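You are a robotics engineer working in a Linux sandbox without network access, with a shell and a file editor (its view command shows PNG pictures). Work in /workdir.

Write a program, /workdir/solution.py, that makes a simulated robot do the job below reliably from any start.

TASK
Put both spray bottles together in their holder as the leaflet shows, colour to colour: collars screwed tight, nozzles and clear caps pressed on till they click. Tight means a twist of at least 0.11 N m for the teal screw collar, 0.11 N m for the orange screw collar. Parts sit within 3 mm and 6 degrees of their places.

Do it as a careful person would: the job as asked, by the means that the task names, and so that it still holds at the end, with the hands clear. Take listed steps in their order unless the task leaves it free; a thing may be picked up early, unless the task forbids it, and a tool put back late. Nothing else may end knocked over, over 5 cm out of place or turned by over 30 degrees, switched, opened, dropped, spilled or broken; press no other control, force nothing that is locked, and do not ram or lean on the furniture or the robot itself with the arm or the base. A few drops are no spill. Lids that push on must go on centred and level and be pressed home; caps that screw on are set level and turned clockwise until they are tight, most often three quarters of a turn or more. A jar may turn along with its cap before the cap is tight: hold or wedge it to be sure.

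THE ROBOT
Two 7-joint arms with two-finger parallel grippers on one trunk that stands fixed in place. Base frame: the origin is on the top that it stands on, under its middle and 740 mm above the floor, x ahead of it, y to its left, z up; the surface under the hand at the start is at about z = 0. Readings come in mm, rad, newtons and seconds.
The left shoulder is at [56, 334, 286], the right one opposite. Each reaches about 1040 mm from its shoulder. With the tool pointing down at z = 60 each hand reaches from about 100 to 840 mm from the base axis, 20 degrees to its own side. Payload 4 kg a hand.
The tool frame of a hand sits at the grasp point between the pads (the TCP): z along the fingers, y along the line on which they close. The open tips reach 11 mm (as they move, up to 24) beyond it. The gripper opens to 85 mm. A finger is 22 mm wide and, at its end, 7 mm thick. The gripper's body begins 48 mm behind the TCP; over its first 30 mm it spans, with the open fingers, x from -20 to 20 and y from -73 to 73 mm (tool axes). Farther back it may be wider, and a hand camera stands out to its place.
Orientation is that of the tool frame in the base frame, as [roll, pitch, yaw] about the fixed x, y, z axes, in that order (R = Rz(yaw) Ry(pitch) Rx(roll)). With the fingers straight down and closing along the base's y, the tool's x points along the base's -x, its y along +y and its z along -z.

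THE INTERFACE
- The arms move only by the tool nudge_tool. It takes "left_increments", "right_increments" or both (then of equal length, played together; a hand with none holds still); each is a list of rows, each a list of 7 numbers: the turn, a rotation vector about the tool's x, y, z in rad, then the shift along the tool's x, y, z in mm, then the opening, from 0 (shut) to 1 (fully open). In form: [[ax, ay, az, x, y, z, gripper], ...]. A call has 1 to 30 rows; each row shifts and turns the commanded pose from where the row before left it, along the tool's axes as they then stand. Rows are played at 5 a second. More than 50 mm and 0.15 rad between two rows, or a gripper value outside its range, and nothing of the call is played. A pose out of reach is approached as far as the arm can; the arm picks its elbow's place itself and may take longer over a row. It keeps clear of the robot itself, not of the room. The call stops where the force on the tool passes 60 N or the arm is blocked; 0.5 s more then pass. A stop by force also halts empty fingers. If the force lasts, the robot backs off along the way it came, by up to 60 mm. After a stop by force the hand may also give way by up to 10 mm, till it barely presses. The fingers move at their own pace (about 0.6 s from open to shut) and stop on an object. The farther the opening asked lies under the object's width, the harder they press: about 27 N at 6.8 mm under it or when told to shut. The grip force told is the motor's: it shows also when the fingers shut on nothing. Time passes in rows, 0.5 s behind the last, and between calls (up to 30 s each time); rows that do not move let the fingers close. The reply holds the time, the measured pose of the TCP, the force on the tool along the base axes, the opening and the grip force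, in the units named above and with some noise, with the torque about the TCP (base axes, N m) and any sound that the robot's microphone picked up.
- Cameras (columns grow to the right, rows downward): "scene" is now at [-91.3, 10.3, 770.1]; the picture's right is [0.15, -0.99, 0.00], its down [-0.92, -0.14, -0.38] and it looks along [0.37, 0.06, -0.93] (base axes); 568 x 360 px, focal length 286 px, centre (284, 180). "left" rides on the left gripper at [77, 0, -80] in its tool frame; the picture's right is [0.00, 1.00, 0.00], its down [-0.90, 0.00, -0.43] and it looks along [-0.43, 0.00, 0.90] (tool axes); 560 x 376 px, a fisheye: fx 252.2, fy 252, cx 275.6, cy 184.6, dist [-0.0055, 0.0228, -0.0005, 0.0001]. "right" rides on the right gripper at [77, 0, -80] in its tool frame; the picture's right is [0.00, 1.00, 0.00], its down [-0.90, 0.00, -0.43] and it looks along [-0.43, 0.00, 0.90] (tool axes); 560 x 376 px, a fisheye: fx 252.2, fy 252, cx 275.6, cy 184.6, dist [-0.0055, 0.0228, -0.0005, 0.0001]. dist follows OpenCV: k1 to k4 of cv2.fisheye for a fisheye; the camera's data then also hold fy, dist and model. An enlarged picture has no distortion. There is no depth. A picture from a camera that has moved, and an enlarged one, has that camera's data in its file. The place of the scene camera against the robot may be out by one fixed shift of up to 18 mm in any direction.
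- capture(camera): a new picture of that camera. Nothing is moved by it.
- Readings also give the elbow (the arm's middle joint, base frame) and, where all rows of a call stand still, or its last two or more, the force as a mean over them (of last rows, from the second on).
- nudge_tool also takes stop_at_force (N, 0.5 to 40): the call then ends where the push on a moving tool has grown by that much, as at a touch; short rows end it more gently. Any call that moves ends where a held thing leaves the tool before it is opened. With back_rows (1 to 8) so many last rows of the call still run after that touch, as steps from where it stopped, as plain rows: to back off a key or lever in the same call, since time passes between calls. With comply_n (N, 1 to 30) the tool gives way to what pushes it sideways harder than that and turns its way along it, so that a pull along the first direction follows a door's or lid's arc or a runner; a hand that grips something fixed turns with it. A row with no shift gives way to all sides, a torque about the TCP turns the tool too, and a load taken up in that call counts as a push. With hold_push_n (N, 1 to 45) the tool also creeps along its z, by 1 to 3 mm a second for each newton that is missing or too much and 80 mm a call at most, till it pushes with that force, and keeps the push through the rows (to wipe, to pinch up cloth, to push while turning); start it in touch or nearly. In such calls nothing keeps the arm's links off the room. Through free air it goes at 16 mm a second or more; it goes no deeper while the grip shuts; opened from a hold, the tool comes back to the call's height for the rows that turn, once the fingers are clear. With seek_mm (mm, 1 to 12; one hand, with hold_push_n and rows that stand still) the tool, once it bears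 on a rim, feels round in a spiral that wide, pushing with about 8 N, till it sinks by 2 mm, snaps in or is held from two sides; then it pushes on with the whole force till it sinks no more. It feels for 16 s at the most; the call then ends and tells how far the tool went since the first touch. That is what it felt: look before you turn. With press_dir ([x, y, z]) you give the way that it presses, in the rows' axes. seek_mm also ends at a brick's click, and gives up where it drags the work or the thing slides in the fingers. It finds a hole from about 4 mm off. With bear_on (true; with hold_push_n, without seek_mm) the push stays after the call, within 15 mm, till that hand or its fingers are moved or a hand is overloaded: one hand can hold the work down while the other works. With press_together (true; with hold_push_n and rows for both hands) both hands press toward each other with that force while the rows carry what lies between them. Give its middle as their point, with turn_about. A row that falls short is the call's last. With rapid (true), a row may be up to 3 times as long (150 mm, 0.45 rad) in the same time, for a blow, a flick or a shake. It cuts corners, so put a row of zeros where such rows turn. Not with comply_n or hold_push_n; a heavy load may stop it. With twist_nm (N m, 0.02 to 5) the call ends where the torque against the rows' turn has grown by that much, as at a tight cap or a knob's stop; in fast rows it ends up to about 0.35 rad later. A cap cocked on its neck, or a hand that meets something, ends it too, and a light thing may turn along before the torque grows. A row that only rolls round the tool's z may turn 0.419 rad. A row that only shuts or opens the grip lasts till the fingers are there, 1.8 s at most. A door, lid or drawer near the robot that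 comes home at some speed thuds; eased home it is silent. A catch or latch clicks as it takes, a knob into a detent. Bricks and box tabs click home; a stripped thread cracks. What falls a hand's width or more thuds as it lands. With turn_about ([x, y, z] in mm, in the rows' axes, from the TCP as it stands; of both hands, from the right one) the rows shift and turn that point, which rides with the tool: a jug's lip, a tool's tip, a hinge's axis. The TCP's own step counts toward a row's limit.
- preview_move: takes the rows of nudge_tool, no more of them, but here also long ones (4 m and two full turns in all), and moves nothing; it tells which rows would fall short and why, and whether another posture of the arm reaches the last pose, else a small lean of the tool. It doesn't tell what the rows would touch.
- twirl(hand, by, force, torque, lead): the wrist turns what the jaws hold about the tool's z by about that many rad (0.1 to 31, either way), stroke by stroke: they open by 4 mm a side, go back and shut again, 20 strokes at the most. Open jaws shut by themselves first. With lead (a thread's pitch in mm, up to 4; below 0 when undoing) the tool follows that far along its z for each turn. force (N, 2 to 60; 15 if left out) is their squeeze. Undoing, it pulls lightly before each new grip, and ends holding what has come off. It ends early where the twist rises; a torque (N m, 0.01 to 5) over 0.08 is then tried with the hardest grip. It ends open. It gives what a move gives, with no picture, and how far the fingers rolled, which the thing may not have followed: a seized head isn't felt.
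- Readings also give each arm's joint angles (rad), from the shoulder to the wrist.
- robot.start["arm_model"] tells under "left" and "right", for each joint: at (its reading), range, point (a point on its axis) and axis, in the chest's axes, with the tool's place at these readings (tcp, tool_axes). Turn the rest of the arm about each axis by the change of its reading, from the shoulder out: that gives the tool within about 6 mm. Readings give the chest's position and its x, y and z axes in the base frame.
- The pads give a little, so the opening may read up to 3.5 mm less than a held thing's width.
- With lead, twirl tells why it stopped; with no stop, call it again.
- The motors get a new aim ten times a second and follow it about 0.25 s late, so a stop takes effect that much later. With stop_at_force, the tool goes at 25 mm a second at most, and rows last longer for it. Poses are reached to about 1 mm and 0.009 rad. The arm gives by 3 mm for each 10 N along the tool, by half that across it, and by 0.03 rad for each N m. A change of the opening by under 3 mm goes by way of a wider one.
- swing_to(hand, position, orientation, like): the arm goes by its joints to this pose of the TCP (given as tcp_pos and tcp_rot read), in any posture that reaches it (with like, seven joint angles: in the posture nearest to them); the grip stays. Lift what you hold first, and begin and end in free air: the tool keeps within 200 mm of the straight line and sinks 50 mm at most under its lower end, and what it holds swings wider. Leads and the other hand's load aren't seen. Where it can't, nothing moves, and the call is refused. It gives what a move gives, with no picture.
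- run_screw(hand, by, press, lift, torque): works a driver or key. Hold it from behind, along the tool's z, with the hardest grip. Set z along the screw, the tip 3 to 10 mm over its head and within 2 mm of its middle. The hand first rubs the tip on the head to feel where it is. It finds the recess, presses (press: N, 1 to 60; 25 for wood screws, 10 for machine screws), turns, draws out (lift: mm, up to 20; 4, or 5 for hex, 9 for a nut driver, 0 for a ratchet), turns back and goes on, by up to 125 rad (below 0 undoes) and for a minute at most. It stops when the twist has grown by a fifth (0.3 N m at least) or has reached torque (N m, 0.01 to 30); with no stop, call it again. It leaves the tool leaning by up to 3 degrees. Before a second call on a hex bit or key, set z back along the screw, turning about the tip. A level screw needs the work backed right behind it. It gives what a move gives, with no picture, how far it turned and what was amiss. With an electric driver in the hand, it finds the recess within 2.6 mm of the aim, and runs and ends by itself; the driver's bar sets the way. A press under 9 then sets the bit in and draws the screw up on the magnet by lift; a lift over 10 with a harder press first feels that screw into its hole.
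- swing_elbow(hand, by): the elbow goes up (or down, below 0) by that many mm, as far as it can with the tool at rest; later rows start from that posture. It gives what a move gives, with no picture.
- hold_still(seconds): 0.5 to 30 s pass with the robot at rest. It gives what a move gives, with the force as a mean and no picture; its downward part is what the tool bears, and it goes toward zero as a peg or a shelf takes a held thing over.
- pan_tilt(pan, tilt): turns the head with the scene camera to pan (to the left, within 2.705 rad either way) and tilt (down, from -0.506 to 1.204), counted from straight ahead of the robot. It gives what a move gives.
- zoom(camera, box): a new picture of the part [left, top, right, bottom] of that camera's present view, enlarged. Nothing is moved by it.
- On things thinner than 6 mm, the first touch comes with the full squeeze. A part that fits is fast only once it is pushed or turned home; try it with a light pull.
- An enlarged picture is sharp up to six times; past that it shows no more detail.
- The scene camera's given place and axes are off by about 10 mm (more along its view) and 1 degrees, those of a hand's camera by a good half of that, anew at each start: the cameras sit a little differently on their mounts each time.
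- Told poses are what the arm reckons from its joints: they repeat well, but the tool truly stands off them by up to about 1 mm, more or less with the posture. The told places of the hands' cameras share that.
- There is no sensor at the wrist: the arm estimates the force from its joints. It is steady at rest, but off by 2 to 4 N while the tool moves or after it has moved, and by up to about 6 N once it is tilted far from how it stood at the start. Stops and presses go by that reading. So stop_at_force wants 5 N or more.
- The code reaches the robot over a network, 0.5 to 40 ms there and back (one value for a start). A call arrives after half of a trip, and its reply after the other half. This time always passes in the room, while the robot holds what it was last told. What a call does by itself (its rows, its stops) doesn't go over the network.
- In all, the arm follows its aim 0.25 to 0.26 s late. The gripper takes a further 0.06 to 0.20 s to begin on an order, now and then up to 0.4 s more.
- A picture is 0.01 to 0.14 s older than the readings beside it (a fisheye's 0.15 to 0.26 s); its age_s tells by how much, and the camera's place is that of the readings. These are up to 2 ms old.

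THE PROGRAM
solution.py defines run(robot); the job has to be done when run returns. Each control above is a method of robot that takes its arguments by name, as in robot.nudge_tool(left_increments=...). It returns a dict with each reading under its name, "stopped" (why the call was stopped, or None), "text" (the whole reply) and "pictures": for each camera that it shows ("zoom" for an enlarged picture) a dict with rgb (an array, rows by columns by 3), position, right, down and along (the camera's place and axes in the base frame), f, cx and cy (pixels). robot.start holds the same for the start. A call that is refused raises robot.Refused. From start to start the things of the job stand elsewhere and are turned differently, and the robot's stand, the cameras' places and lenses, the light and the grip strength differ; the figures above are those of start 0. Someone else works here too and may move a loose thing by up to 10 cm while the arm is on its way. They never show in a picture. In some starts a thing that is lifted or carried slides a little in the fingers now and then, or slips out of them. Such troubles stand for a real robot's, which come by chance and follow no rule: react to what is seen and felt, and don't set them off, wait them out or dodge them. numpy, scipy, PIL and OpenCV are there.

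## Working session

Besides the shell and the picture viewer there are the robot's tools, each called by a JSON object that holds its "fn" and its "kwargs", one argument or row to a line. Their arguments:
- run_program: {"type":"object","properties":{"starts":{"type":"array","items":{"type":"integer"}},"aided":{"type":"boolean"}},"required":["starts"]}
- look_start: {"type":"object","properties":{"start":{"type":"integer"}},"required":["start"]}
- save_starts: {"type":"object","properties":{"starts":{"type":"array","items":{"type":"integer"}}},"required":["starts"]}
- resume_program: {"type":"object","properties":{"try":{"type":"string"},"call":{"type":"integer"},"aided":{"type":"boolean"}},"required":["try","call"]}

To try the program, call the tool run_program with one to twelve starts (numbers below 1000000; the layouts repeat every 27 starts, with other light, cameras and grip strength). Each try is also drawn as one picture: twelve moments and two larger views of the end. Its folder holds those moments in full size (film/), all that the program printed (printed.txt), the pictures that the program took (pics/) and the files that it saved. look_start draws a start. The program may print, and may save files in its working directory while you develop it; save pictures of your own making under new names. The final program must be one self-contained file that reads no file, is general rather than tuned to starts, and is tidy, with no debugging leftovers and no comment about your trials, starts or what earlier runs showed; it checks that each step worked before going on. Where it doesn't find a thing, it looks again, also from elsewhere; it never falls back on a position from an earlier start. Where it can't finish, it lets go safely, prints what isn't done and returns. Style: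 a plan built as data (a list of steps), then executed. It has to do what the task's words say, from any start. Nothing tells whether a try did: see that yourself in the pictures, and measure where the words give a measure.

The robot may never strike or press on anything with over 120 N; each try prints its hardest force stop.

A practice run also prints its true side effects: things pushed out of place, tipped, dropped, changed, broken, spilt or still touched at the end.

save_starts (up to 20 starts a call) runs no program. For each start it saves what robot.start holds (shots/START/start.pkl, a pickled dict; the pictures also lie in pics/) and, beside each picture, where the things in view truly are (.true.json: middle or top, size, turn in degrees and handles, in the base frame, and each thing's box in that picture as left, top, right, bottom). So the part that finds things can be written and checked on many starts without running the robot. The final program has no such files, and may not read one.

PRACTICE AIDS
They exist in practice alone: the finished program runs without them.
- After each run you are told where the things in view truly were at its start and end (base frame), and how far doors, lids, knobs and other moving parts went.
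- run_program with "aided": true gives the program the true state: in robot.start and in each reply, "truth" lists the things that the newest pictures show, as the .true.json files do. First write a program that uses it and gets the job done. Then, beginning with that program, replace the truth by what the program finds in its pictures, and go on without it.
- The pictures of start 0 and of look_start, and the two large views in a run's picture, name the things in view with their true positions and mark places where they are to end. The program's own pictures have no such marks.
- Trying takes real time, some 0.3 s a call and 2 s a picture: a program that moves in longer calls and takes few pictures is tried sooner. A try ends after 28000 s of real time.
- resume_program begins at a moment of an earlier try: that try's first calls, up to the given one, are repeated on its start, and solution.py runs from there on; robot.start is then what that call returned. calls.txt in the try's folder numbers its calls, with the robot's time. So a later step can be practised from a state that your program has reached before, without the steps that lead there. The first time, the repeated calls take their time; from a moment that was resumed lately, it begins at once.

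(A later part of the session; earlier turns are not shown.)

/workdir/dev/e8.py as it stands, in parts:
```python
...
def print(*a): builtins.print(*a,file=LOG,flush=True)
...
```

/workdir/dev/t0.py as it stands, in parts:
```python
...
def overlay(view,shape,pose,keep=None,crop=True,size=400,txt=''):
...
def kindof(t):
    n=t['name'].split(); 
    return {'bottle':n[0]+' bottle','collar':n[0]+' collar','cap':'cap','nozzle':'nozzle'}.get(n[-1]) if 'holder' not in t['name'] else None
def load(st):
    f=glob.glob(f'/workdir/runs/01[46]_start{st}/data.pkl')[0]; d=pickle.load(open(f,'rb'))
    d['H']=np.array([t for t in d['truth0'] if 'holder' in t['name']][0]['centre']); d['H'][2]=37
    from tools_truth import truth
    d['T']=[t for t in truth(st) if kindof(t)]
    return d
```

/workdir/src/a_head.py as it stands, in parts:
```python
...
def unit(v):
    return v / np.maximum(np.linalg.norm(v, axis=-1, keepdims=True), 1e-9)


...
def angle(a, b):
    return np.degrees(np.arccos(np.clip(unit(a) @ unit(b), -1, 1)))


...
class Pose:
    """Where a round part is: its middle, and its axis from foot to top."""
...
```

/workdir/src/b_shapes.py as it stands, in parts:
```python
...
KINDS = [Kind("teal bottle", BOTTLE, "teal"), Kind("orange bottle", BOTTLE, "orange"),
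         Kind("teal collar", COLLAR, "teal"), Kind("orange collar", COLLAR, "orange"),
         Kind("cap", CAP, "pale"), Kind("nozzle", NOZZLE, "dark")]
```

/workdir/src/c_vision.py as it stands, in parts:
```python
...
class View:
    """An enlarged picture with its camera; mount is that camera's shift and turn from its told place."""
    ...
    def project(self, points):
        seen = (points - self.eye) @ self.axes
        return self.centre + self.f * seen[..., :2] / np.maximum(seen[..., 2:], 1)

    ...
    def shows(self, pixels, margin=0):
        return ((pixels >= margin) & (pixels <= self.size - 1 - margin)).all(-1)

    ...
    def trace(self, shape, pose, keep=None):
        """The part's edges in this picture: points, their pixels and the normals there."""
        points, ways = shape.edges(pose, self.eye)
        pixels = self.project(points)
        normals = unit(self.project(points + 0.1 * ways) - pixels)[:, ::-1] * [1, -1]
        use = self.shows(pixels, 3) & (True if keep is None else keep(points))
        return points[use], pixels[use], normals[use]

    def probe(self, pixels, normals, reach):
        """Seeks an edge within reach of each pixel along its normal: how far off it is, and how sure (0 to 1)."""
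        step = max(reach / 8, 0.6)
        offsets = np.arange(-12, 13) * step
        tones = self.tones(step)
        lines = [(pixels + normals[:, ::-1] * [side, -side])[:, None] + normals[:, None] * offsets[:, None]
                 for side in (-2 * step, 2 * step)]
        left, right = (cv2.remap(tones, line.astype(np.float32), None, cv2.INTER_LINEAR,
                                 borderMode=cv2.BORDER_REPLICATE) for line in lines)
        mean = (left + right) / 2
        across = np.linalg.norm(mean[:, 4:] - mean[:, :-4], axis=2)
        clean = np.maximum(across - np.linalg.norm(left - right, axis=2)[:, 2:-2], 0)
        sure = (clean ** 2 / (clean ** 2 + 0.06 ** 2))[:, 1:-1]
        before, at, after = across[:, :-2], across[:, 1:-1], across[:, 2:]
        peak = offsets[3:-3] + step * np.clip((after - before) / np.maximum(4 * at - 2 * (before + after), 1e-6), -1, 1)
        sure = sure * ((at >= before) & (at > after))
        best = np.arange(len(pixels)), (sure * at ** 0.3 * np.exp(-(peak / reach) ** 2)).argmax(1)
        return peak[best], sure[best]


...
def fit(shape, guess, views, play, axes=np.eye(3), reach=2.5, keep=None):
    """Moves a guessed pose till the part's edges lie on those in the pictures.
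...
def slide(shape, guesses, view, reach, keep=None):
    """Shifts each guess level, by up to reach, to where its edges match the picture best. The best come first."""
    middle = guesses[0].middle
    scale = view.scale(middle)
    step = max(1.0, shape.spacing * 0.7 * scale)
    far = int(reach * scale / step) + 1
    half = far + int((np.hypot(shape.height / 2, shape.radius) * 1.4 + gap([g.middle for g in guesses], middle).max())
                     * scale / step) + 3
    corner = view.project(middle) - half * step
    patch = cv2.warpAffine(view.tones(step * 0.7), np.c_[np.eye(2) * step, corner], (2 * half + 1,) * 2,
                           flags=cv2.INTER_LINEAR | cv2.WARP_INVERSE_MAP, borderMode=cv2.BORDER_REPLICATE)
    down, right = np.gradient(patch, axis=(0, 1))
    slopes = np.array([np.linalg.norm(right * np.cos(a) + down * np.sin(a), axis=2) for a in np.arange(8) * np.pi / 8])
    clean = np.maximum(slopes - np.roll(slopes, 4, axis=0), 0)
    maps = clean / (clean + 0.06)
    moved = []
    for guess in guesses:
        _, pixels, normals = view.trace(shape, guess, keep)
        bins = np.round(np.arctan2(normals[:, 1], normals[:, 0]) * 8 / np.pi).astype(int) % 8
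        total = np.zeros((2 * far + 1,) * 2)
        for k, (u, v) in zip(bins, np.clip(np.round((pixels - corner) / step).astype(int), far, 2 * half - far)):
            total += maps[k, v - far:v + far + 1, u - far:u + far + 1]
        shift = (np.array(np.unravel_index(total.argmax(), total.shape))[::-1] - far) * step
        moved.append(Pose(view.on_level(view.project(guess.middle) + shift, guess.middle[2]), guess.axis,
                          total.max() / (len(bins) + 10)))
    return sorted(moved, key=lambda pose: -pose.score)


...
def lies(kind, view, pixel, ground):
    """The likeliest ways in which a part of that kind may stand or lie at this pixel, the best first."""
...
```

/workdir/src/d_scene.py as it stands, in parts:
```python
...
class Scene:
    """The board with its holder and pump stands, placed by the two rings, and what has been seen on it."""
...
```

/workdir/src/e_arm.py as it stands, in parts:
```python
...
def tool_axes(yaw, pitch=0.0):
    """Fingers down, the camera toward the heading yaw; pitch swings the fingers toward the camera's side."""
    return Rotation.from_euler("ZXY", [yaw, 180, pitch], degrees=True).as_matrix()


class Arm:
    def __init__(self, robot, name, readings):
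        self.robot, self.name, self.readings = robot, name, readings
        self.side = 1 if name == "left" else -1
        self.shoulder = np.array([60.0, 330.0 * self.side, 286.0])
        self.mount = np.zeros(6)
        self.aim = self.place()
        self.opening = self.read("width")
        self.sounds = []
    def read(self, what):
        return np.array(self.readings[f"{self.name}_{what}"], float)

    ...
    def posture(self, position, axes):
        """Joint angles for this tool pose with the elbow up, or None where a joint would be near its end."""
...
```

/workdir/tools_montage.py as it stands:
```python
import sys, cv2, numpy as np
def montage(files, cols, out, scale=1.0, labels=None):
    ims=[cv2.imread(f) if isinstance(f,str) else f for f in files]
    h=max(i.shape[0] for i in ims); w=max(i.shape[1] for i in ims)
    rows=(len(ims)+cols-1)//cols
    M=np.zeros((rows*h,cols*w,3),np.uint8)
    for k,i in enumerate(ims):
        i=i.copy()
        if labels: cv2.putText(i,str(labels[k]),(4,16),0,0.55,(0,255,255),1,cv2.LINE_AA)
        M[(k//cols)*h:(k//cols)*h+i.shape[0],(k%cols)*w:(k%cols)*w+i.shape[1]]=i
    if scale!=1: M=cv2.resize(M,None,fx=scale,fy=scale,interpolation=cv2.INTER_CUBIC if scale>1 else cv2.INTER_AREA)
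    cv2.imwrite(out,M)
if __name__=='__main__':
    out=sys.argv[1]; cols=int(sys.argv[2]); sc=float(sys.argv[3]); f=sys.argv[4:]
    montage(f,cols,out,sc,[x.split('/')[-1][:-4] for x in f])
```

View /workdir/tmp/m.png

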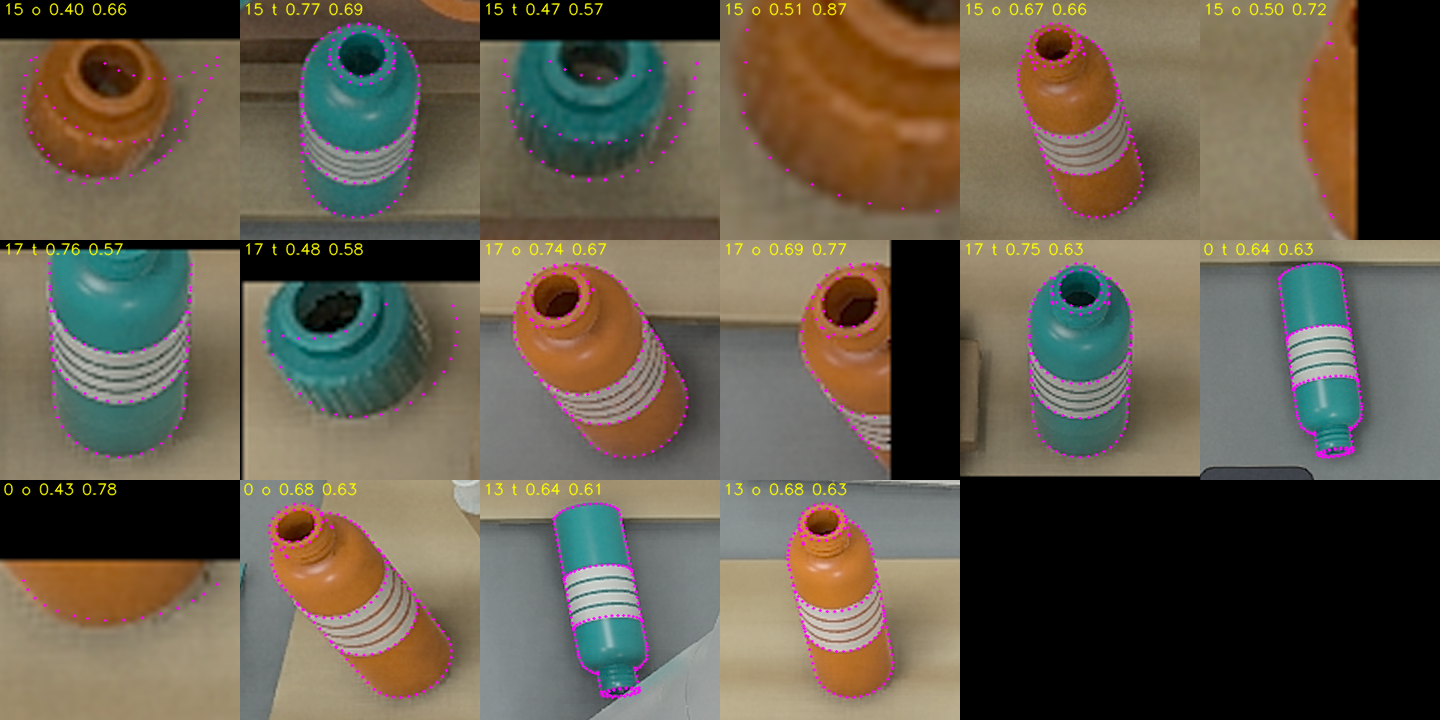

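```bash
cd /workdir; python3 - <<'E'
s=open('src/c_vision.py').read()
s=s.replace("""        pixels = self.project(points)
        normals = unit(self.project(points + 0.1 * ways) - pixels)[:, ::-1] * [1, -1]
        use = self.shows(pixels, 3) & (True if keep is None else keep(points))
        return points[use], pixels[use], normals[use]
""","""        if keep:
            points, ways = points[keep(points)], ways[keep(points)]
        pixels = self.project(points)
        return points, pixels, unit(self.project(points + 0.1 * ways) - pixels)[:, ::-1] * [1, -1]
""")
s=s.replace("        return peak[best], sure[best]\n","        return peak[best], sure[best] * self.shows(pixels, 3)\n")
s=s.replace("""                           flags=cv2.INTER_LINEAR | cv2.WARP_INVERSE_MAP, borderMode=cv2.BORDER_REPLICATE)
""","""                           flags=cv2.INTER_LINEAR | cv2.WARP_INVERSE_MAP, borderValue=(np.nan,) * 3)
""")
s=s.replace("    clean = np.maximum(slopes - np.roll(slopes, 4, axis=0), 0)\n","    clean = np.fmax(slopes - np.roll(slopes, 4, axis=0), 0)\n")
open('src/c_vision.py','w').write(s)
E
cat > dev/t8.py <<'E'
exec(open('dev/t0.py').read())
cal=pickle.load(open('tmp/cal.pkl','rb')); ims=[]
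K={k.name:k for k in KINDS}
for st in map(int,sys.argv[1:]):
    d=load(st); sc=Scene(cal[st,'rings'])
    for p in d['parts']:
        t=p[0]; k=K[kindof(t)]; V=[View(q[2],cal[st,q[0]]) for q in p[2:4]]; c=np.array(t['centre']); t0=time.time()
        G=[g for v in V for g in lies(k,v,v.project(c+[2,2,0]),sc.ground)]
        G+=[Pose(g.middle,-g.axis) for g in G[:1]]
        P=sorted([fit(k.shape,g,V,[3,3,3,.15,.15,.15],reach=2) for g in G],key=lambda p:-p.score)
        b=P[0]; o=next(p for p in P if angle(p.axis,b.axis)>40)
        print(st,'%-14s'%k.name,'true',t['tilt'],'got %3.0f %.2f'%(b.tilt,b.score),'other %3.0f %.2f'%(o.tilt,o.score),'ratio %.2f'%(o.score/b.score),'err',b.middle-c,'%.1fs'%(time.time()-t0))
        if k.name=='nozzle' or t['tilt']>5: ims+=[overlay(v,k.shape,b,size=180,txt='%d %s %.0f'%(st,k.name[:3],b.tilt)) for v in V]
montage(ims,8,'tmp/m.png')
E
OMP_NUM_THREADS=1 python3 dev/t8.py 0 10 23 7 13 17 25 15
```

```text
0 nozzle         true 0 got   1 0.82 other 180 0.75 ratio 0.91 err [ 0.5   0.94 -2.17] 0.4s
0 cap            true 0 got   0 0.42 other 180 0.37 ratio 0.88 err [1.19 0.2  0.55] 0.4s
0 cap            true 0 got   0 0.47 other 180 0.44 ratio 0.94 err [0.8  0.15 0.78] 0.4s
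0 nozzle         true 0 got   0 0.84 other 180 0.69 ratio 0.83 err [ 1.    0.75 -0.71] 0.4sTraceback (most recent call last):
  File "/workdir/dev/t8.py", line 7, in <module>
    t=p[0]; k=K[kindof(t)]; V=[View(q[2],cal[st,q[0]]) for q in p[2:4]]; c=np.array(t['centre']); t0=time.time()
              ~^^^^^^^^^^^
KeyError: None
```

```bash
cd /workdir; sed -i 's/        t=p\[0\]; k=K/        if not kindof(p[0]): continue\n        t=p[0]; k=K/' dev/t8.py; OMP_NUM_THREADS=1 python3 dev/t8.py 0 10 23 7 13 17 25 15 | grep -v "bottle  *true 0"
```

```text
0 nozzle         true 0 got   1 0.82 other 180 0.75 ratio 0.91 err [ 0.5   0.94 -2.17] 0.4s
0 cap            true 0 got   0 0.42 other 180 0.37 ratio 0.88 err [1.19 0.2  0.55] 0.4s
0 cap            true 0 got   0 0.47 other 180 0.44 ratio 0.94 err [0.8  0.15 0.78] 0.4s
0 nozzle         true 0 got   0 0.84 other 180 0.69 ratio 0.83 err [ 1.    0.75 -0.71] 0.4s
0 teal bottle    true 90 got  92 0.68 other  91 0.45 ratio 0.67 err [0.42 0.82 0.08] 0.7s
0 orange collar  true 0 got   0 0.74 other 177 0.44 ratio 0.59 err [ 0.35  0.29 -1.23] 0.7s
0 teal collar    true 0 got   0 0.77 other 175 0.41 ratio 0.54 err [0.84 0.91 1.17] 0.7s
10 nozzle         true 0 got   1 0.79 other 179 0.64 ratio 0.80 err [-0.23  0.95  0.47] 0.5s
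10 cap            true 0 got   0 0.55 other 179 0.48 ratio 0.87 err [-1.34 -0.74 -0.4 ] 0.4s
10 teal collar    true 0 got   2 0.63 other 177 0.43 ratio 0.69 err [ 0.2  -0.93 -0.91] 0.6s
10 orange collar  true 0 got   1 0.75 other 178 0.48 ratio 0.64 err [-0.97 -1.   -0.87] 0.6s
10 cap            true 90 got  91 0.59 other  86 0.43 ratio 0.73 err [ 0.09 -0.34  0.97] 0.5s
10 nozzle         true 180 got 177 0.79 other   2 0.59 ratio 0.74 err [-0.58 -0.63  1.4 ] 0.4s
23 orange collar  true 20 got  20 0.71 other 175 0.47 ratio 0.65 err [-0.95  0.65 -0.75] 0.8s
23 cap            true 0 got   0 0.59 other 180 0.52 ratio 0.89 err [-0.28  0.45 -0.72] 0.4s
23 nozzle         true 0 got   1 0.79 other 179 0.69 ratio 0.87 err [ 0.12  0.54 -0.81] 0.4s
23 teal collar    true 31 got  30 0.73 other 147 0.38 ratio 0.52 err [ 0.11  0.66 -1.52] 0.7s
23 cap            true 0 got   1 0.44 other 180 0.40 ratio 0.92 err [-0.51  0.74 -0.34] 0.4s
23 nozzle         true 0 got   0 0.67 other 178 0.57 ratio 0.85 err [ 0.16  1.22 -0.15] 0.4s
7 nozzle         true 0 got   1 0.84 other 180 0.73 ratio 0.87 err [ 0.48 -1.32 -1.23] 0.4s
7 cap            true 0 got   0 0.58 other 180 0.49 ratio 0.84 err [ 0.39 -1.02 -0.15] 0.4s
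7 orange collar  true 0 got   0 0.69 other 175 0.42 ratio 0.61 err [ 0.3   0.09 -1.74] 0.6s
7 nozzle         true 90 got  90 0.69 other  91 0.57 ratio 0.84 err [ 0.45 -0.05 -2.57] 0.5s
7 cap            true 0 got   0 0.54 other 179 0.46 ratio 0.85 err [ 0.29  0.62 -0.61] 0.4s
7 teal collar    true 0 got   1 0.75 other 178 0.45 ratio 0.59 err [ 0.17  0.54 -1.17] 0.7s
13 teal collar    true 0 got   1 0.78 other 178 0.56 ratio 0.72 err [-0.9  -0.58  0.01] 0.6s
13 cap            true 0 got   0 0.57 other 180 0.49 ratio 0.85 err [-0.78 -0.63  0.15] 0.4s
13 nozzle         true 0 got   1 0.83 other 180 0.72 ratio 0.87 err [-0.98  0.48 -1.8 ] 0.4s
13 cap            true 0 got   0 0.61 other 180 0.51 ratio 0.85 err [-0.54  0.55  0.29] 0.4s
13 teal bottle    true 90 got  90 0.64 other  92 0.41 ratio 0.64 err [-1.68 -0.14 -0.13] 0.7s
13 orange collar  true 0 got   0 0.73 other 177 0.54 ratio 0.73 err [-0.75  0.28 -0.75] 0.6s
13 nozzle         true 0 got   1 0.82 other 180 0.74 ratio 0.90 err [-0.78  0.41 -0.83] 0.4s
17 orange collar  true 0 got   1 0.78 other 177 0.53 ratio 0.69 err [ 1.68 -0.06 -1.49] 0.6s
17 nozzle         true 0 got   0 0.85 other 180 0.73 ratio 0.86 err [ 1.41 -0.15 -1.55] 0.4s
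17 teal collar    true 0 got   1 0.79 other 178 0.57 ratio 0.72 err [ 1.47 -0.1  -1.12] 0.6s
17 cap            true 0 got   0 0.55 other 180 0.48 ratio 0.87 err [ 1.48 -0.12 -0.91] 0.4s
17 cap            true 90 got  90 0.66 other  90 0.43 ratio 0.66 err [ 0.23 -0.4  -0.09] 0.6s
17 nozzle         true 0 got   1 0.76 other 180 0.73 ratio 0.96 err [ 0.3  -0.88 -0.46] 0.4s
25 nozzle         true 0 got   1 0.86 other 180 0.73 ratio 0.86 err [-1.08 -0.4  -1.26] 0.4s
25 cap            true 0 got   0 0.69 other 180 0.58 ratio 0.85 err [ 0.09  0.23 -0.8 ] 0.4s
25 nozzle         true 0 got   1 0.81 other 179 0.69 ratio 0.85 err [ 1.05  0.26 -1.09] 0.5s
25 cap            true 0 got   0 0.61 other 180 0.53 ratio 0.86 err [1.17 0.64 1.27] 0.4s
25 orange collar  true 0 got   0 0.73 other 174 0.66 ratio 0.90 err [ 1.03  0.57 -0.41] 0.6s
25 teal collar    true 0 got   1 0.75 other 174 0.44 ratio 0.59 err [ 0.5   0.54 -1.15] 0.6s
15 cap            true 0 got   1 0.53 other 180 0.46 ratio 0.88 err [-1.17  2.   -0.15] 0.4s
15 cap            true 0 got   0 0.64 other 180 0.56 ratio 0.88 err [ 0.49  0.76 -0.32] 0.4s
15 nozzle         true 0 got   1 0.82 other 180 0.75 ratio 0.91 err [ 0.71  1.08 -0.15] 0.4s
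15 orange collar  true 0 got   0 0.74 other 175 0.56 ratio 0.76 err [ 0.39  1.1  -0.13] 0.6s
15 teal collar    true 0 got   0 0.78 other 180 0.48 ratio 0.62 err [-0.1   0.98 -1.03] 0.6s
15 nozzle         true 0 got   0 0.76 other 180 0.71 ratio 0.92 err [-0.3   0.67 -0.94] 0.4s
```

```bash
cd /workdir; for s in 0 7 10 23; do echo == $s; cut -c1-330 runs/014_start$s/printed.txt | tail -8; done; cut -c1-200 runs/016_start13/log.txt | head -30
```

```text
== 0
t7.7 swing left err [0.2 0.2 0.3] q [-0.07  0.04 -0.17  1.77  0.01  1.33  0.08] elbow [78.1, 337.1, 706.0] real 7.1 []
t15.0 swing right err [-0.1  0.3  0. ] q [ 0.1   0.04  0.01  1.78 -0.    1.32  0.09] elbow [76.9, -334.1, 706.2] real 7.2 []
t40.0 left grip 0.300 w 25.9 gf 0.0 F [0.3, 1.3, -0.1] pos [326.4, 58.1, 180.0] []
#30 t45.7 left at [ 290.8 -252.1  211.5] err [ 8.8 74.9 -8.5] F [0.3, 0.1, -1.2] Tz -0.04 w 85.2 ['left hand out of reach, approached as far as the arm can: row 8 (row 8: the arm would meet the other arm; short by 33.0 mm and 0.087 rad)']
#33 t46.5 left at [ 291.7 -252.1  211.9] err [ 9.7 74.9 71.9] F [0.2, -0.1, -1.2] Tz -0.02 w 85.2 ['left hand out of reach, approached as far as the arm can: row 1 (row 1: the arm would meet the other arm; short by 13.0 mm and 0.122 rad)']
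#35 t47.2 left at [ 291.8 -252.1  211.9] err [ 9.8 74.9 11.9] F [0.2, -0.4, -1.2] Tz -0.02 w 85.2 ['left hand out of reach, approached as far as the arm can: row 1 (row 1: the arm would meet the other arm; short by 38.0 mm and 0.0 rad)']
#82 t97.4 right at [311.3 135.7 181. ] err [-3.61 -5.32  0.23] F [-0.8, -1.2, 0.3] Tz -0.18 w 85.2 ['right hand out of reach, approached as far as the arm can: row 5 (row 5: the arm would meet the other arm; short by 7.0 mm and 0.052 rad)']
t98.8 right grip 0.300 w 25.7 gf 0.0 F [-0.4, 0.1, 0.5] pos [311.4, 135.6, 180.5] []
== 7
    s.n+=1; t=time.time(); r=getattr(s.robot,name)(**k)
                             ~~~~~~~~~~~~~~~~~~~~~^^^^^
           ~~~~~~~~~~~~^^
Refused: -51.54447382026366 is not a number from 0 to 376
== 10
#100 t113.7 right at [290.8 329.7 212.8] err [-11.2 -69.3  -7.2] F [-0.3, 0.2, -0.7] Tz -0.03 w 85.2 ['right hand out of reach, approached as far as the arm can: row 1 (row 1: joint 4 at its end (1 is at the shoulder); short by 35.0 mm and 0.07 rad)']
#103 t114.9 right at [290.8 332.7 210.1] err [-11.2 -66.3  35.1] F [-0.6, -0.9, 0.0] Tz 0.08 w 85.2 ['right hand out of reach, approached as far as the arm can: row 1 (row 1: joint 4 at its end (1 is at the shoulder); short by 6.0 mm and 0.07 rad)']
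#105 t116.2 right at [290.9 334.  208.4] err [-11.1 -65.    8.4] F [0.9, -0.3, 0.3] Tz 0.03 w 85.2 ['right hand out of reach, approached as far as the arm can: row 1 (row 1: joint 4 at its end (1 is at the shoulder); short by 32.0 mm and 0.0 rad)']
#106 t117.5 right at [289.4 336.  208.8] err [  21.4 -142.   -11.2] F [0.4, -0.6, 0.3] Tz -0.05 w 85.2 ['right hand out of reach, approached as far as the arm can: row 1 (row 1: joint 4 at its end (1 is at the shoulder); short by 35.0 mm and 0.035 rad)']
#109 t118.5 right at [288.6 338.6 206.3] err [  20.6 -139.4   66.3] F [-0.2, -1.4, -0.5] Tz -0.01 w 85.2 ['right hand out of reach, approached as far as the arm can: row 1 (row 1: joint 4 at its end (1 is at the shoulder); short by 17.0 mm and 0.105 rad)']
#111 t119.8 right at [288.  340.4 206.4] err [  20.  -137.6    6.4] F [0.1, -0.5, 0.5] Tz 0.0 w 85.2 ['right hand out of reach, approached as far as the arm can: row 1 (row 1: joint 4 at its end (1 is at the shoulder); short by 33.0 mm and 0.0 rad)']
#112 t121.1 right at [291.3 326.3 208.9] err [-72.7 306.1 -54.3] F [0.5, 0.0, -0.2] Tz 0.08 w 85.2 ['right hand out of reach, approached as far as the arm can: row 1 (row 1: the arm would meet the other arm; short by 23.0 mm and 0.017 rad)']
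#113 t121.8 right at [291.4 326.3 208.5] err [ -88.6  626.3 -111.5] F [0.6, -0.7, 0.1] Tz 0.04 w 85.2 ['right hand out of reach, approached as far as the arm can: row 1 (row 1: the arm would meet the other arm; short by 38.0 mm and 0.035 rad)']
== 23
t8.9 swing left err [ 0.7 -0.3  0. ] q [ 0.19  0.04  0.11  1.78 -0.    1.33  0.09] elbow [78.1, 331.8, 705.9] real 7.6 []
t16.1 swing right err [ 0.3 -0.2  0.3] q [ 0.19  0.04  0.1   1.78 -0.01  1.33  0.09] elbow [77.9, -332.0, 706.1] real 7.0 []
t42.0 left grip 0.300 w 25.6 gf 0.1 F [-0.4, 0.0, -0.5] pos [323.1, 4.1, 180.2] []
t84.1 right grip 0.300 w 25.9 gf 0.1 F [-0.5, -1.7, -0.6] pos [317.5, 90.1, 180.7] []
left swing [260. 560. 400.] dt 7.9 real 7.3 err [ 0.3 -0.5 -0.1] dq [ 0.11 -0.    0.11  0.    0.    0.    0.  ]
right swing [ 330. -350.  430.] dt 8.1 real 7.3 err [ 0.2 -0.5  0.5] dq [ 0.08  0.    0.08 -0.    0.01  0.01 -0.01]
left swing [290. -55. 320.] dt 6.3 real 4.4 err [-0.6 -0.3  0. ] dq [-0.04  0.   -0.05 -0.    0.02  0.   -0.02]
left swing [221.  99. 200.] dt 4.9 real 4.1 err [-0.2  0.4 -0.4] dq [ 0.02  0.    0.03 -0.   -0.    0.    0.  ]
left swing [460. 123. 200.] dt 3.2 real 2.7 err [ 0.1  0.1 -0.2] dq [ 0.01  0.    0.02 -0.   -0.01  0.    0.02]
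left swing [366. 235. 200.] dt 3.0 real 2.7 err [ 0.1  0.1 -0.2] dq [ 0.01 -0.    0.02  0.   -0.01 -0.    0.02]
left swing [260. 560. 400.] dt 4.0 real 3.9 err [-0.2 -0.3 -0.2] dq [-0.03 -0.   -0.03  0.   -0.   -0.    0.01]
right swing [290. -55. 320.] dt 3.0 real 3.4 err [-0.4  0.  -0.2] dq [-0.03  0.   -0.03 -0.    0.01 -0.   -0.  ]
right swing [ 311. -398.  200.] dt 5.4 real 4.6 err [-0.5 -0.4  0.4] dq [-0.08 -0.   -0.07 -0.   -0.    0.    0.01]
right swing [ 350. -372.  200.] dt 3.2 real 2.9 err [-0.2 -0.5  0.3] dq [-0.   -0.    0.   -0.    0.   -0.    0.01]
right swing [ 289.09 -309.59  200.  ] dt 3.2 real 2.9 err [ 0.21  0.29 -0.2 ] dq [-0.19  0.01 -0.19 -0.01 -0.    0.    0.01]
right swing [ 360. -144.  200.] dt 3.2 real 3.3 err [-0.2  0.6 -0.3] dq [-0.02  0.   -0.02 -0.    0.   -0.    0.  ]
right swing [428. -81. 200.] dt 3.1 real 2.8 err [-0.3 -0.3  0. ] dq [ 0.    0.    0.01 -0.   -0.    0.01  0.01]
right swing [ 330. -350.  430.] dt 2.7 real 2.4 err [0.  0.2 0.5] dq [ 0.01  0.    0.01 -0.01  0.    0.01 -0.  ]
```

```bash
cd /workdir; for r in 009 010 011; do echo == $r; cut -c1-170 runs/${r}_start1/printed.txt | tail -24; done
```

```text
== 009
#32 t129.9 left at [297.4 -92.5  77.6] err [ 0.05  0.15 -0.4 ] F [1.6, 1.9, 1.5] Tz 0.15 w 55.4 []
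t131.7 left grip 0.300 w 33.5 gf 30.5 F [1.5, 2.7, 2.1] pos [297.4, -92.4, 77.8] []
35 132.9 117.6 1.164 T 0.0 [0.03, -0.07, 0.03] F 6.9 [1.4, 1.3, 1.1] [114.0, 11.0, -128.0, 'rel', 139.0] [] 7.9
36 134.1 117.6 1.103 T 0.14 [-0.05, -0.03, 0.05] F 5.0 [1.5, 1.8, 0.8] [114.0, 11.0, -132.0, 'rel', 143.0] [] 7.4
37 135.2 117.6 1.044 T 0.02 [0.0, -0.08, 0.09] F 5.4 [1.4, 1.4, 0.8] [114.0, 11.0, -135.0, 'rel', 146.0] [] 6.9
38 137.0 117.7 0.981 T -0.16 [0.05, -0.1, 0.17] F 4.9 [1.1, 1.2, 1.1] [114.0, 11.0, -139.0, 'rel', 150.0] [] 11.0
39 138.1 117.6 0.92 T -0.1 [0.14, -0.17, 0.12] F 5.4 [1.5, 1.5, 1.6] [114.0, 11.0, -142.0, 'rel', 153.0] [] 7.1
40 139.2 117.6 0.862 T -0.11 [0.19, -0.19, 0.1] F 5.0 [1.5, 0.8, 1.3] [114.0, 11.0, -146.0, 'rel', 157.0] [] 7.1
41 140.4 117.6 0.801 T 0.02 [0.21, -0.19, 0.08] F 5.4 [1.2, 1.0, 1.8] [114.0, 11.0, -149.0, 'rel', 160.0] [] 7.6
42 141.5 117.5 0.742 T 0.0 [0.24, -0.23, 0.08] F 6.3 [0.6, 0.3, 2.0] [114.0, 11.0, -152.0, 'rel', 163.0] [] 7.3
43 142.6 117.5 0.686 T 0.16 [0.22, -0.12, -0.17] F 6.1 [1.4, 0.1, 1.9] [114.0, 10.0, -156.0, 'rel', 166.0] [] 7.7
44 143.8 117.5 0.628 T 0.11 [0.25, -0.09, -0.22] F 5.9 [0.3, -0.2, 1.3] [114.0, 9.0, -159.0, 'rel', 168.0] [] 7.3
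45 144.9 117.6 0.569 T 0.26 [0.16, -0.01, -0.17] F 5.7 [0.3, 0.0, 1.2] [114.0, 6.0, -162.0, 'rel', 168.0] [] 7.4
46 146.0 117.6 0.511 T 0.23 [-0.06, 0.07, -0.1] F 5.5 [-0.4, -1.0, 0.1] [114.0, 4.0, -166.0, 'rel', 170.0] [] 8.0
47 147.2 117.6 0.448 T 0.24 [0.02, 0.14, -0.25] F 5.4 [0.2, -1.7, -0.1] [114.0, 2.0, -169.0, 'rel', 171.0] [] 8.0
48 148.3 117.8 0.389 T 0.22 [-0.03, 0.16, -0.1] F 5.1 [-0.1, -1.3, -0.5] [114.0, 1.0, -172.0, 'rel', 173.0] [] 8.0
49 149.4 117.8 0.328 T 0.06 [-0.08, 0.04, 0.01] F 5.0 [-0.5, -1.0, 0.1] [114.0, 1.0, -176.0, 'rel', 177.0] [] 7.4
50 150.6 117.8 0.265 T 0.15 [-0.12, -0.04, 0.09] F 5.0 [-0.9, -0.5, -0.3] [114.0, 1.0, -180.0, 'rel', 181.0] [] 7.6
51 151.7 117.8 0.204 T 0.13 [-0.01, 0.02, 0.06] F 3.3 [-0.5, -1.2, 0.2] [114.0, 1.0, 177.0, 'rel', 184.0] [] 7.4
52 152.8 117.8 0.139 T 0.05 [-0.02, -0.05, 0.13] F 4.5 [-0.6, -1.4, 0.7] [114.0, 1.0, 173.0, 'rel', 188.0] [] 7.8
53 154.0 117.8 0.079 T -0.11 [0.09, 0.01, 0.1] F 5.5 [-0.1, -1.9, 0.2] [114.0, 1.0, 170.0, 'rel', 191.0] [] 7.8
54 155.1 117.7 0.024 T -0.01 [0.08, -0.06, 0.09] F 5.0 [-0.4, -1.5, 1.2] [114.0, 1.0, 167.0, 'rel', 194.0] [] 7.5
55 156.2 117.7 -0.038 T 0.27 [0.09, -0.02, 0.19] F 5.4 [-1.1, -1.4, 0.9] [114.0, 1.0, 163.0, 'rel', 198.0] [] 8.8
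56 157.4 117.7 -0.093 T 0.09 [0.09, 0.02, 0.13] F 5.1 [-0.6, -1.5, 0.9] [114.0, 1.0, 160.0, 'rel', 201.0] [] 7.6
== 010
8 127.9 127.3 2.765 T -0.16 [-0.14, 0.2, 0.37] F 0.6 [2.3, 0.6, 0.0] [115.0, 60.0, -37.0, 'rel', 97.0] [] 3.4
9 128.8 127.2 2.56 T -0.11 [-0.11, 0.16, 0.27] F 2.3 [2.4, 0.7, 0.0] [115.0, 60.0, -49.0, 'rel', 109.0] [] 4.0
10 129.8 127.1 2.365 T -0.17 [-0.1, 0.07, 0.21] F -0.7 [2.5, 0.7, 0.3] [115.0, 60.0, -60.0, 'rel', 120.0] [] 4.5
11 130.8 127.0 2.163 T -0.06 [-0.1, 0.03, 0.33] F 0.5 [1.9, 0.8, 0.4] [115.0, 60.0, -72.0, 'rel', 132.0] [] 4.1
12 131.7 126.9 1.963 T -0.07 [-0.03, 0.05, 0.29] F 0.0 [1.9, -0.2, 0.2] [115.0, 60.0, -83.0, 'rel', 143.0] [] 4.6
13 132.6 126.9 1.764 T -0.12 [-0.13, 0.06, 0.34] F -0.2 [1.5, -0.7, -0.7] [115.0, 60.0, -95.0, 'rel', 155.0] [] 4.3
14 133.6 126.9 1.567 T 0.0 [-0.14, 0.11, 0.3] F -0.6 [1.4, -1.0, -0.3] [114.0, 60.0, -106.0, 'rel', 166.0] [] 4.3
15 135.0 126.8 1.369 T -0.15 [-0.05, -0.14, 0.3] F 0.5 [0.7, 0.4, 1.1] [114.0, 60.0, -117.0, 'rel', 177.0] [] 7.7
16 136.0 127.0 1.166 T -0.15 [-0.02, -0.14, 0.23] F -0.4 [1.3, -1.4, 2.3] [115.0, 60.0, -129.0, 'rel', 189.0] [] 7.9
17 137.0 126.6 0.963 T -0.05 [0.03, -0.11, 0.14] F 1.0 [1.2, -1.9, 0.5] [114.0, 60.0, -141.0, 'rel', 201.0] [] 5.1
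18 137.9 126.9 0.766 T -0.13 [-0.03, -0.22, 0.18] F -0.5 [1.6, -1.1, 2.6] [114.0, 60.0, -152.0, 'rel', 212.0] [] 4.8
19 138.8 126.6 0.562 T -0.1 [-0.11, -0.3, 0.18] F -0.5 [1.3, -0.6, 1.7] [114.0, 60.0, -164.0, 'rel', 224.0] [] 4.6
20 139.8 126.9 0.365 T -0.05 [-0.06, -0.31, 0.12] F 1.5 [1.5, -0.9, 2.8] [114.0, 60.0, -175.0, 'rel', 235.0] [] 3.9
21 141.5 127.0 0.166 T -0.19 [-0.09, -0.26, 0.33] F 0.8 [0.3, -0.6, 3.8] [114.0, 60.0, 174.0, 'rel', 246.0] [] 5.8
22 142.4 127.1 -0.033 T -0.11 [-0.14, -0.05, 0.09] F 0.6 [1.2, -0.2, 4.3] [115.0, 60.0, 162.0, 'rel', 258.0] [] 3.5
23 143.4 126.9 -0.239 T -0.13 [-0.18, -0.01, 0.09] F 0.2 [0.7, -0.8, 3.3] [114.0, 60.0, 151.0, 'rel', 269.0] [] 5.0
24 144.4 126.7 -0.434 T -0.14 [-0.14, 0.11, 0.15] F 0.5 [1.2, -1.3, 2.6] [114.0, 60.0, 139.0, 'rel', 281.0] [] 4.1
25 145.3 126.7 -0.635 T -0.1 [-0.24, 0.13, 0.2] F -1.0 [0.9, 0.0, 2.7] [114.0, 60.0, 128.0, 'rel', 292.0] [] 4.2
26 146.2 127.1 -0.831 T -0.05 [-0.22, 0.18, 0.16] F -1.1 [0.9, -1.3, 4.0] [115.0, 60.0, 117.0, 'rel', 303.0] [] 3.8
27 147.2 126.6 -1.037 T -0.05 [-0.15, 0.19, -0.01] F -0.5 [1.9, -0.8, 3.1] [114.0, 60.0, 105.0, 'rel', 315.0] [] 3.7
28 148.1 126.6 -1.234 T -0.03 [-0.07, 0.19, 0.21] F -0.5 [1.5, -0.2, 3.2] [114.0, 60.0, 94.0, 'rel', 326.0] [] 5.1
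29 149.0 126.9 -1.433 T 0.01 [-0.17, 0.07, 0.27] F 0.0 [1.1, -0.5, 4.4] [114.0, 60.0, 82.0, 'rel', 338.0] [] 4.9
30 150.0 126.8 -1.637 T -0.07 [-0.17, -0.05, 0.31] F 0.0 [1.4, 1.1, 3.4] [114.0, 60.0, 71.0, 'rel', 349.0] [] 3.1
31 150.9 126.4 -1.832 T 0.06 [-0.17, 0.02, 0.17] F -0.9 [1.8, 0.9, 3.1] [114.0, 60.0, 59.0, 'rel', 1.0] [] 4.4
== 011
t126.1 left grip 0.300 w 32.8 gf 30.0 F [2.2, -0.2, 0.8] pos [297.2, -93.1, 72.1] []
7 129.7 127.2 -1.433 T -0.28 0.22 F -0.7 [64.0, 113.0, 60.0, 82.0, 'rel', 338.0] [] 18.3
t130.8 right grip 0.430 w 36.3 gf 0.2 F [-1.8, -0.3, -0.5] pos [289.9, -100.9, 126.9] []
t135.5 right grip 0.220 w 27.7 gf 26.2 F [0.0, -1.4, 1.3] pos [289.8, -101.0, 127.0] []
12 136.4 126.9 1.895 T -0.07 0.14 F 1.7 [64.0, 113.0, 60.0, 71.0, 'rel', 349.0] [] 3.0
13 137.3 126.9 1.696 T -0.12 0.0 F 0.2 [64.0, 113.0, 60.0, 59.0, 'rel', 1.0] [] 3.3
14 138.3 126.7 1.503 T 0.24 -0.08 F -0.4 [64.0, 113.0, 60.0, 52.0, 'rel', 8.0] [] 3.0
15 139.2 126.5 1.3 T -0.15 -0.01 F 1.2 [64.0, 113.0, 60.0, 53.0, 'rel', 7.0] [] 3.0
16 140.1 126.7 1.106 T 0.28 -0.19 F 0.2 [64.0, 113.0, 60.0, 52.0, 'rel', 8.0] [] 3.3
17 141.1 126.6 0.9 T 0.07 0.03 F 1.7 [64.0, 113.0, 60.0, 52.0, 'rel', 8.0] [] 4.6
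18 142.0 126.5 0.697 T -0.02 0.14 F -0.1 [64.0, 113.0, 60.0, 53.0, 'rel', 7.0] [] 3.1
19 142.9 126.5 0.506 T 0.09 -0.25 F 0.8 [64.0, 113.0, 60.0, 52.0, 'rel', 8.0] [] 3.6
20 143.9 126.5 0.302 T 0.13 -0.18 F 0.1 [64.0, 113.0, 60.0, 52.0, 'rel', 8.0] [] 3.8
21 144.8 126.4 0.108 T 0.32 -0.29 F 1.6 [64.0, 113.0, 60.0, 52.0, 'rel', 8.0] [] 3.6
22 145.7 126.2 -0.098 T 0.14 -0.14 F -0.2 [64.0, 113.0, 59.0, 52.0, 'rel', 7.0] [] 4.4
23 146.7 126.3 -0.305 T -0.03 -0.05 F -0.1 [64.0, 113.0, 60.0, 52.0, 'rel', 8.0] [] 2.8
24 147.6 126.3 -0.494 T 0.09 -0.09 F 0.0 [64.0, 113.0, 59.0, 52.0, 'rel', 7.0] [] 4.5
25 148.5 126.3 -0.705 T 0.05 0.03 F 1.8 [64.0, 113.0, 59.0, 52.0, 'rel', 7.0] [] 4.3
26 149.6 126.3 -0.904 T 0.07 0.17 F -0.9 [64.0, 113.0, 59.0, 52.0, 'rel', 7.0] [] 3.8
27 150.5 126.5 -1.098 T 0.22 -0.02 F 0.9 [64.0, 113.0, 59.0, 52.0, 'rel', 7.0] [] 5.9
28 151.4 126.8 -1.306 T 0.05 0.05 F -1.3 [65.0, 113.0, 60.0, 52.0, 'rel', 8.0] [] 2.7
29 152.4 126.3 -1.494 T 0.3 -0.09 F 0.2 [64.0, 113.0, 59.0, 52.0, 'rel', 7.0] [] 2.8
30 153.3 126.5 -1.7 T 0.17 -0.04 F 1.0 [64.0, 113.0, 59.0, 52.0, 'rel', 7.0] [] 3.5
31 154.2 126.6 -1.902 T -0.09 0.05 F 0.8 [65.0, 113.0, 60.0, 52.0, 'rel', 8.0] [] 2.4
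```

```bash
cd /workdir; python3 - <<'E'
import numpy as np, glob
for f in ('a_head','e_arm'): exec(open(f'src/{f}.py').read().replace('class Arm:','class Arm:'))
class A(Arm):
    def __init__(s): s.side=-1; s.shoulder=np.array([60.,-330,286])
a=A()
def fk(q):
    l,b=q[1],q[3]; r=421*np.sin(l)+314.5*np.sin(l+b); z=286+421*np.cos(l)+314.5*np.cos(l+b)
    return r+309.5*np.sin(l+b+q[5]), z+309.5*np.cos(l+b+q[5])
for (r0,z0,p0),(r1,z1,p1) in (((230,200,0),(580,200,0)),((300,200,0),(500,200,0)),((270,430,0),(560,200,0)),((230,280,0),(600,280,0)),((150,200,-30),(500,200,0)),((400,200,50),(400,240,-40)),((400,200,-60),(270,430,0))):
    q0=a.posture(np.array([60+r0,-330,z0]),tool_axes(0,p0)); q1=a.posture(np.array([60+r1,-330,z1]),tool_axes(0,p1))
    if q0 is None or q1 is None: print('none',q0,q1); continue
    print(np.round([fk(q0+(q1-q0)*t)[1] for t in np.linspace(0,1,9)]))
E
```

```text
[200. 211. 220. 224. 226. 224. 219. 211. 200.]
[200. 203. 206. 207. 208. 207. 206. 203. 200.]
[430. 415. 395. 372. 344. 313. 279. 241. 200.]
[280. 297. 310. 317. 319. 316. 308. 296. 280.]
[200. 197. 194. 192. 192. 192. 194. 196. 200.]
none None None
none None [ 2.10531181e-16 -1.01323799e-01  0.00000000e+00  1.56169153e+00
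  1.23215189e-16  1.68122493e+00 -7.44876573e-17]
```

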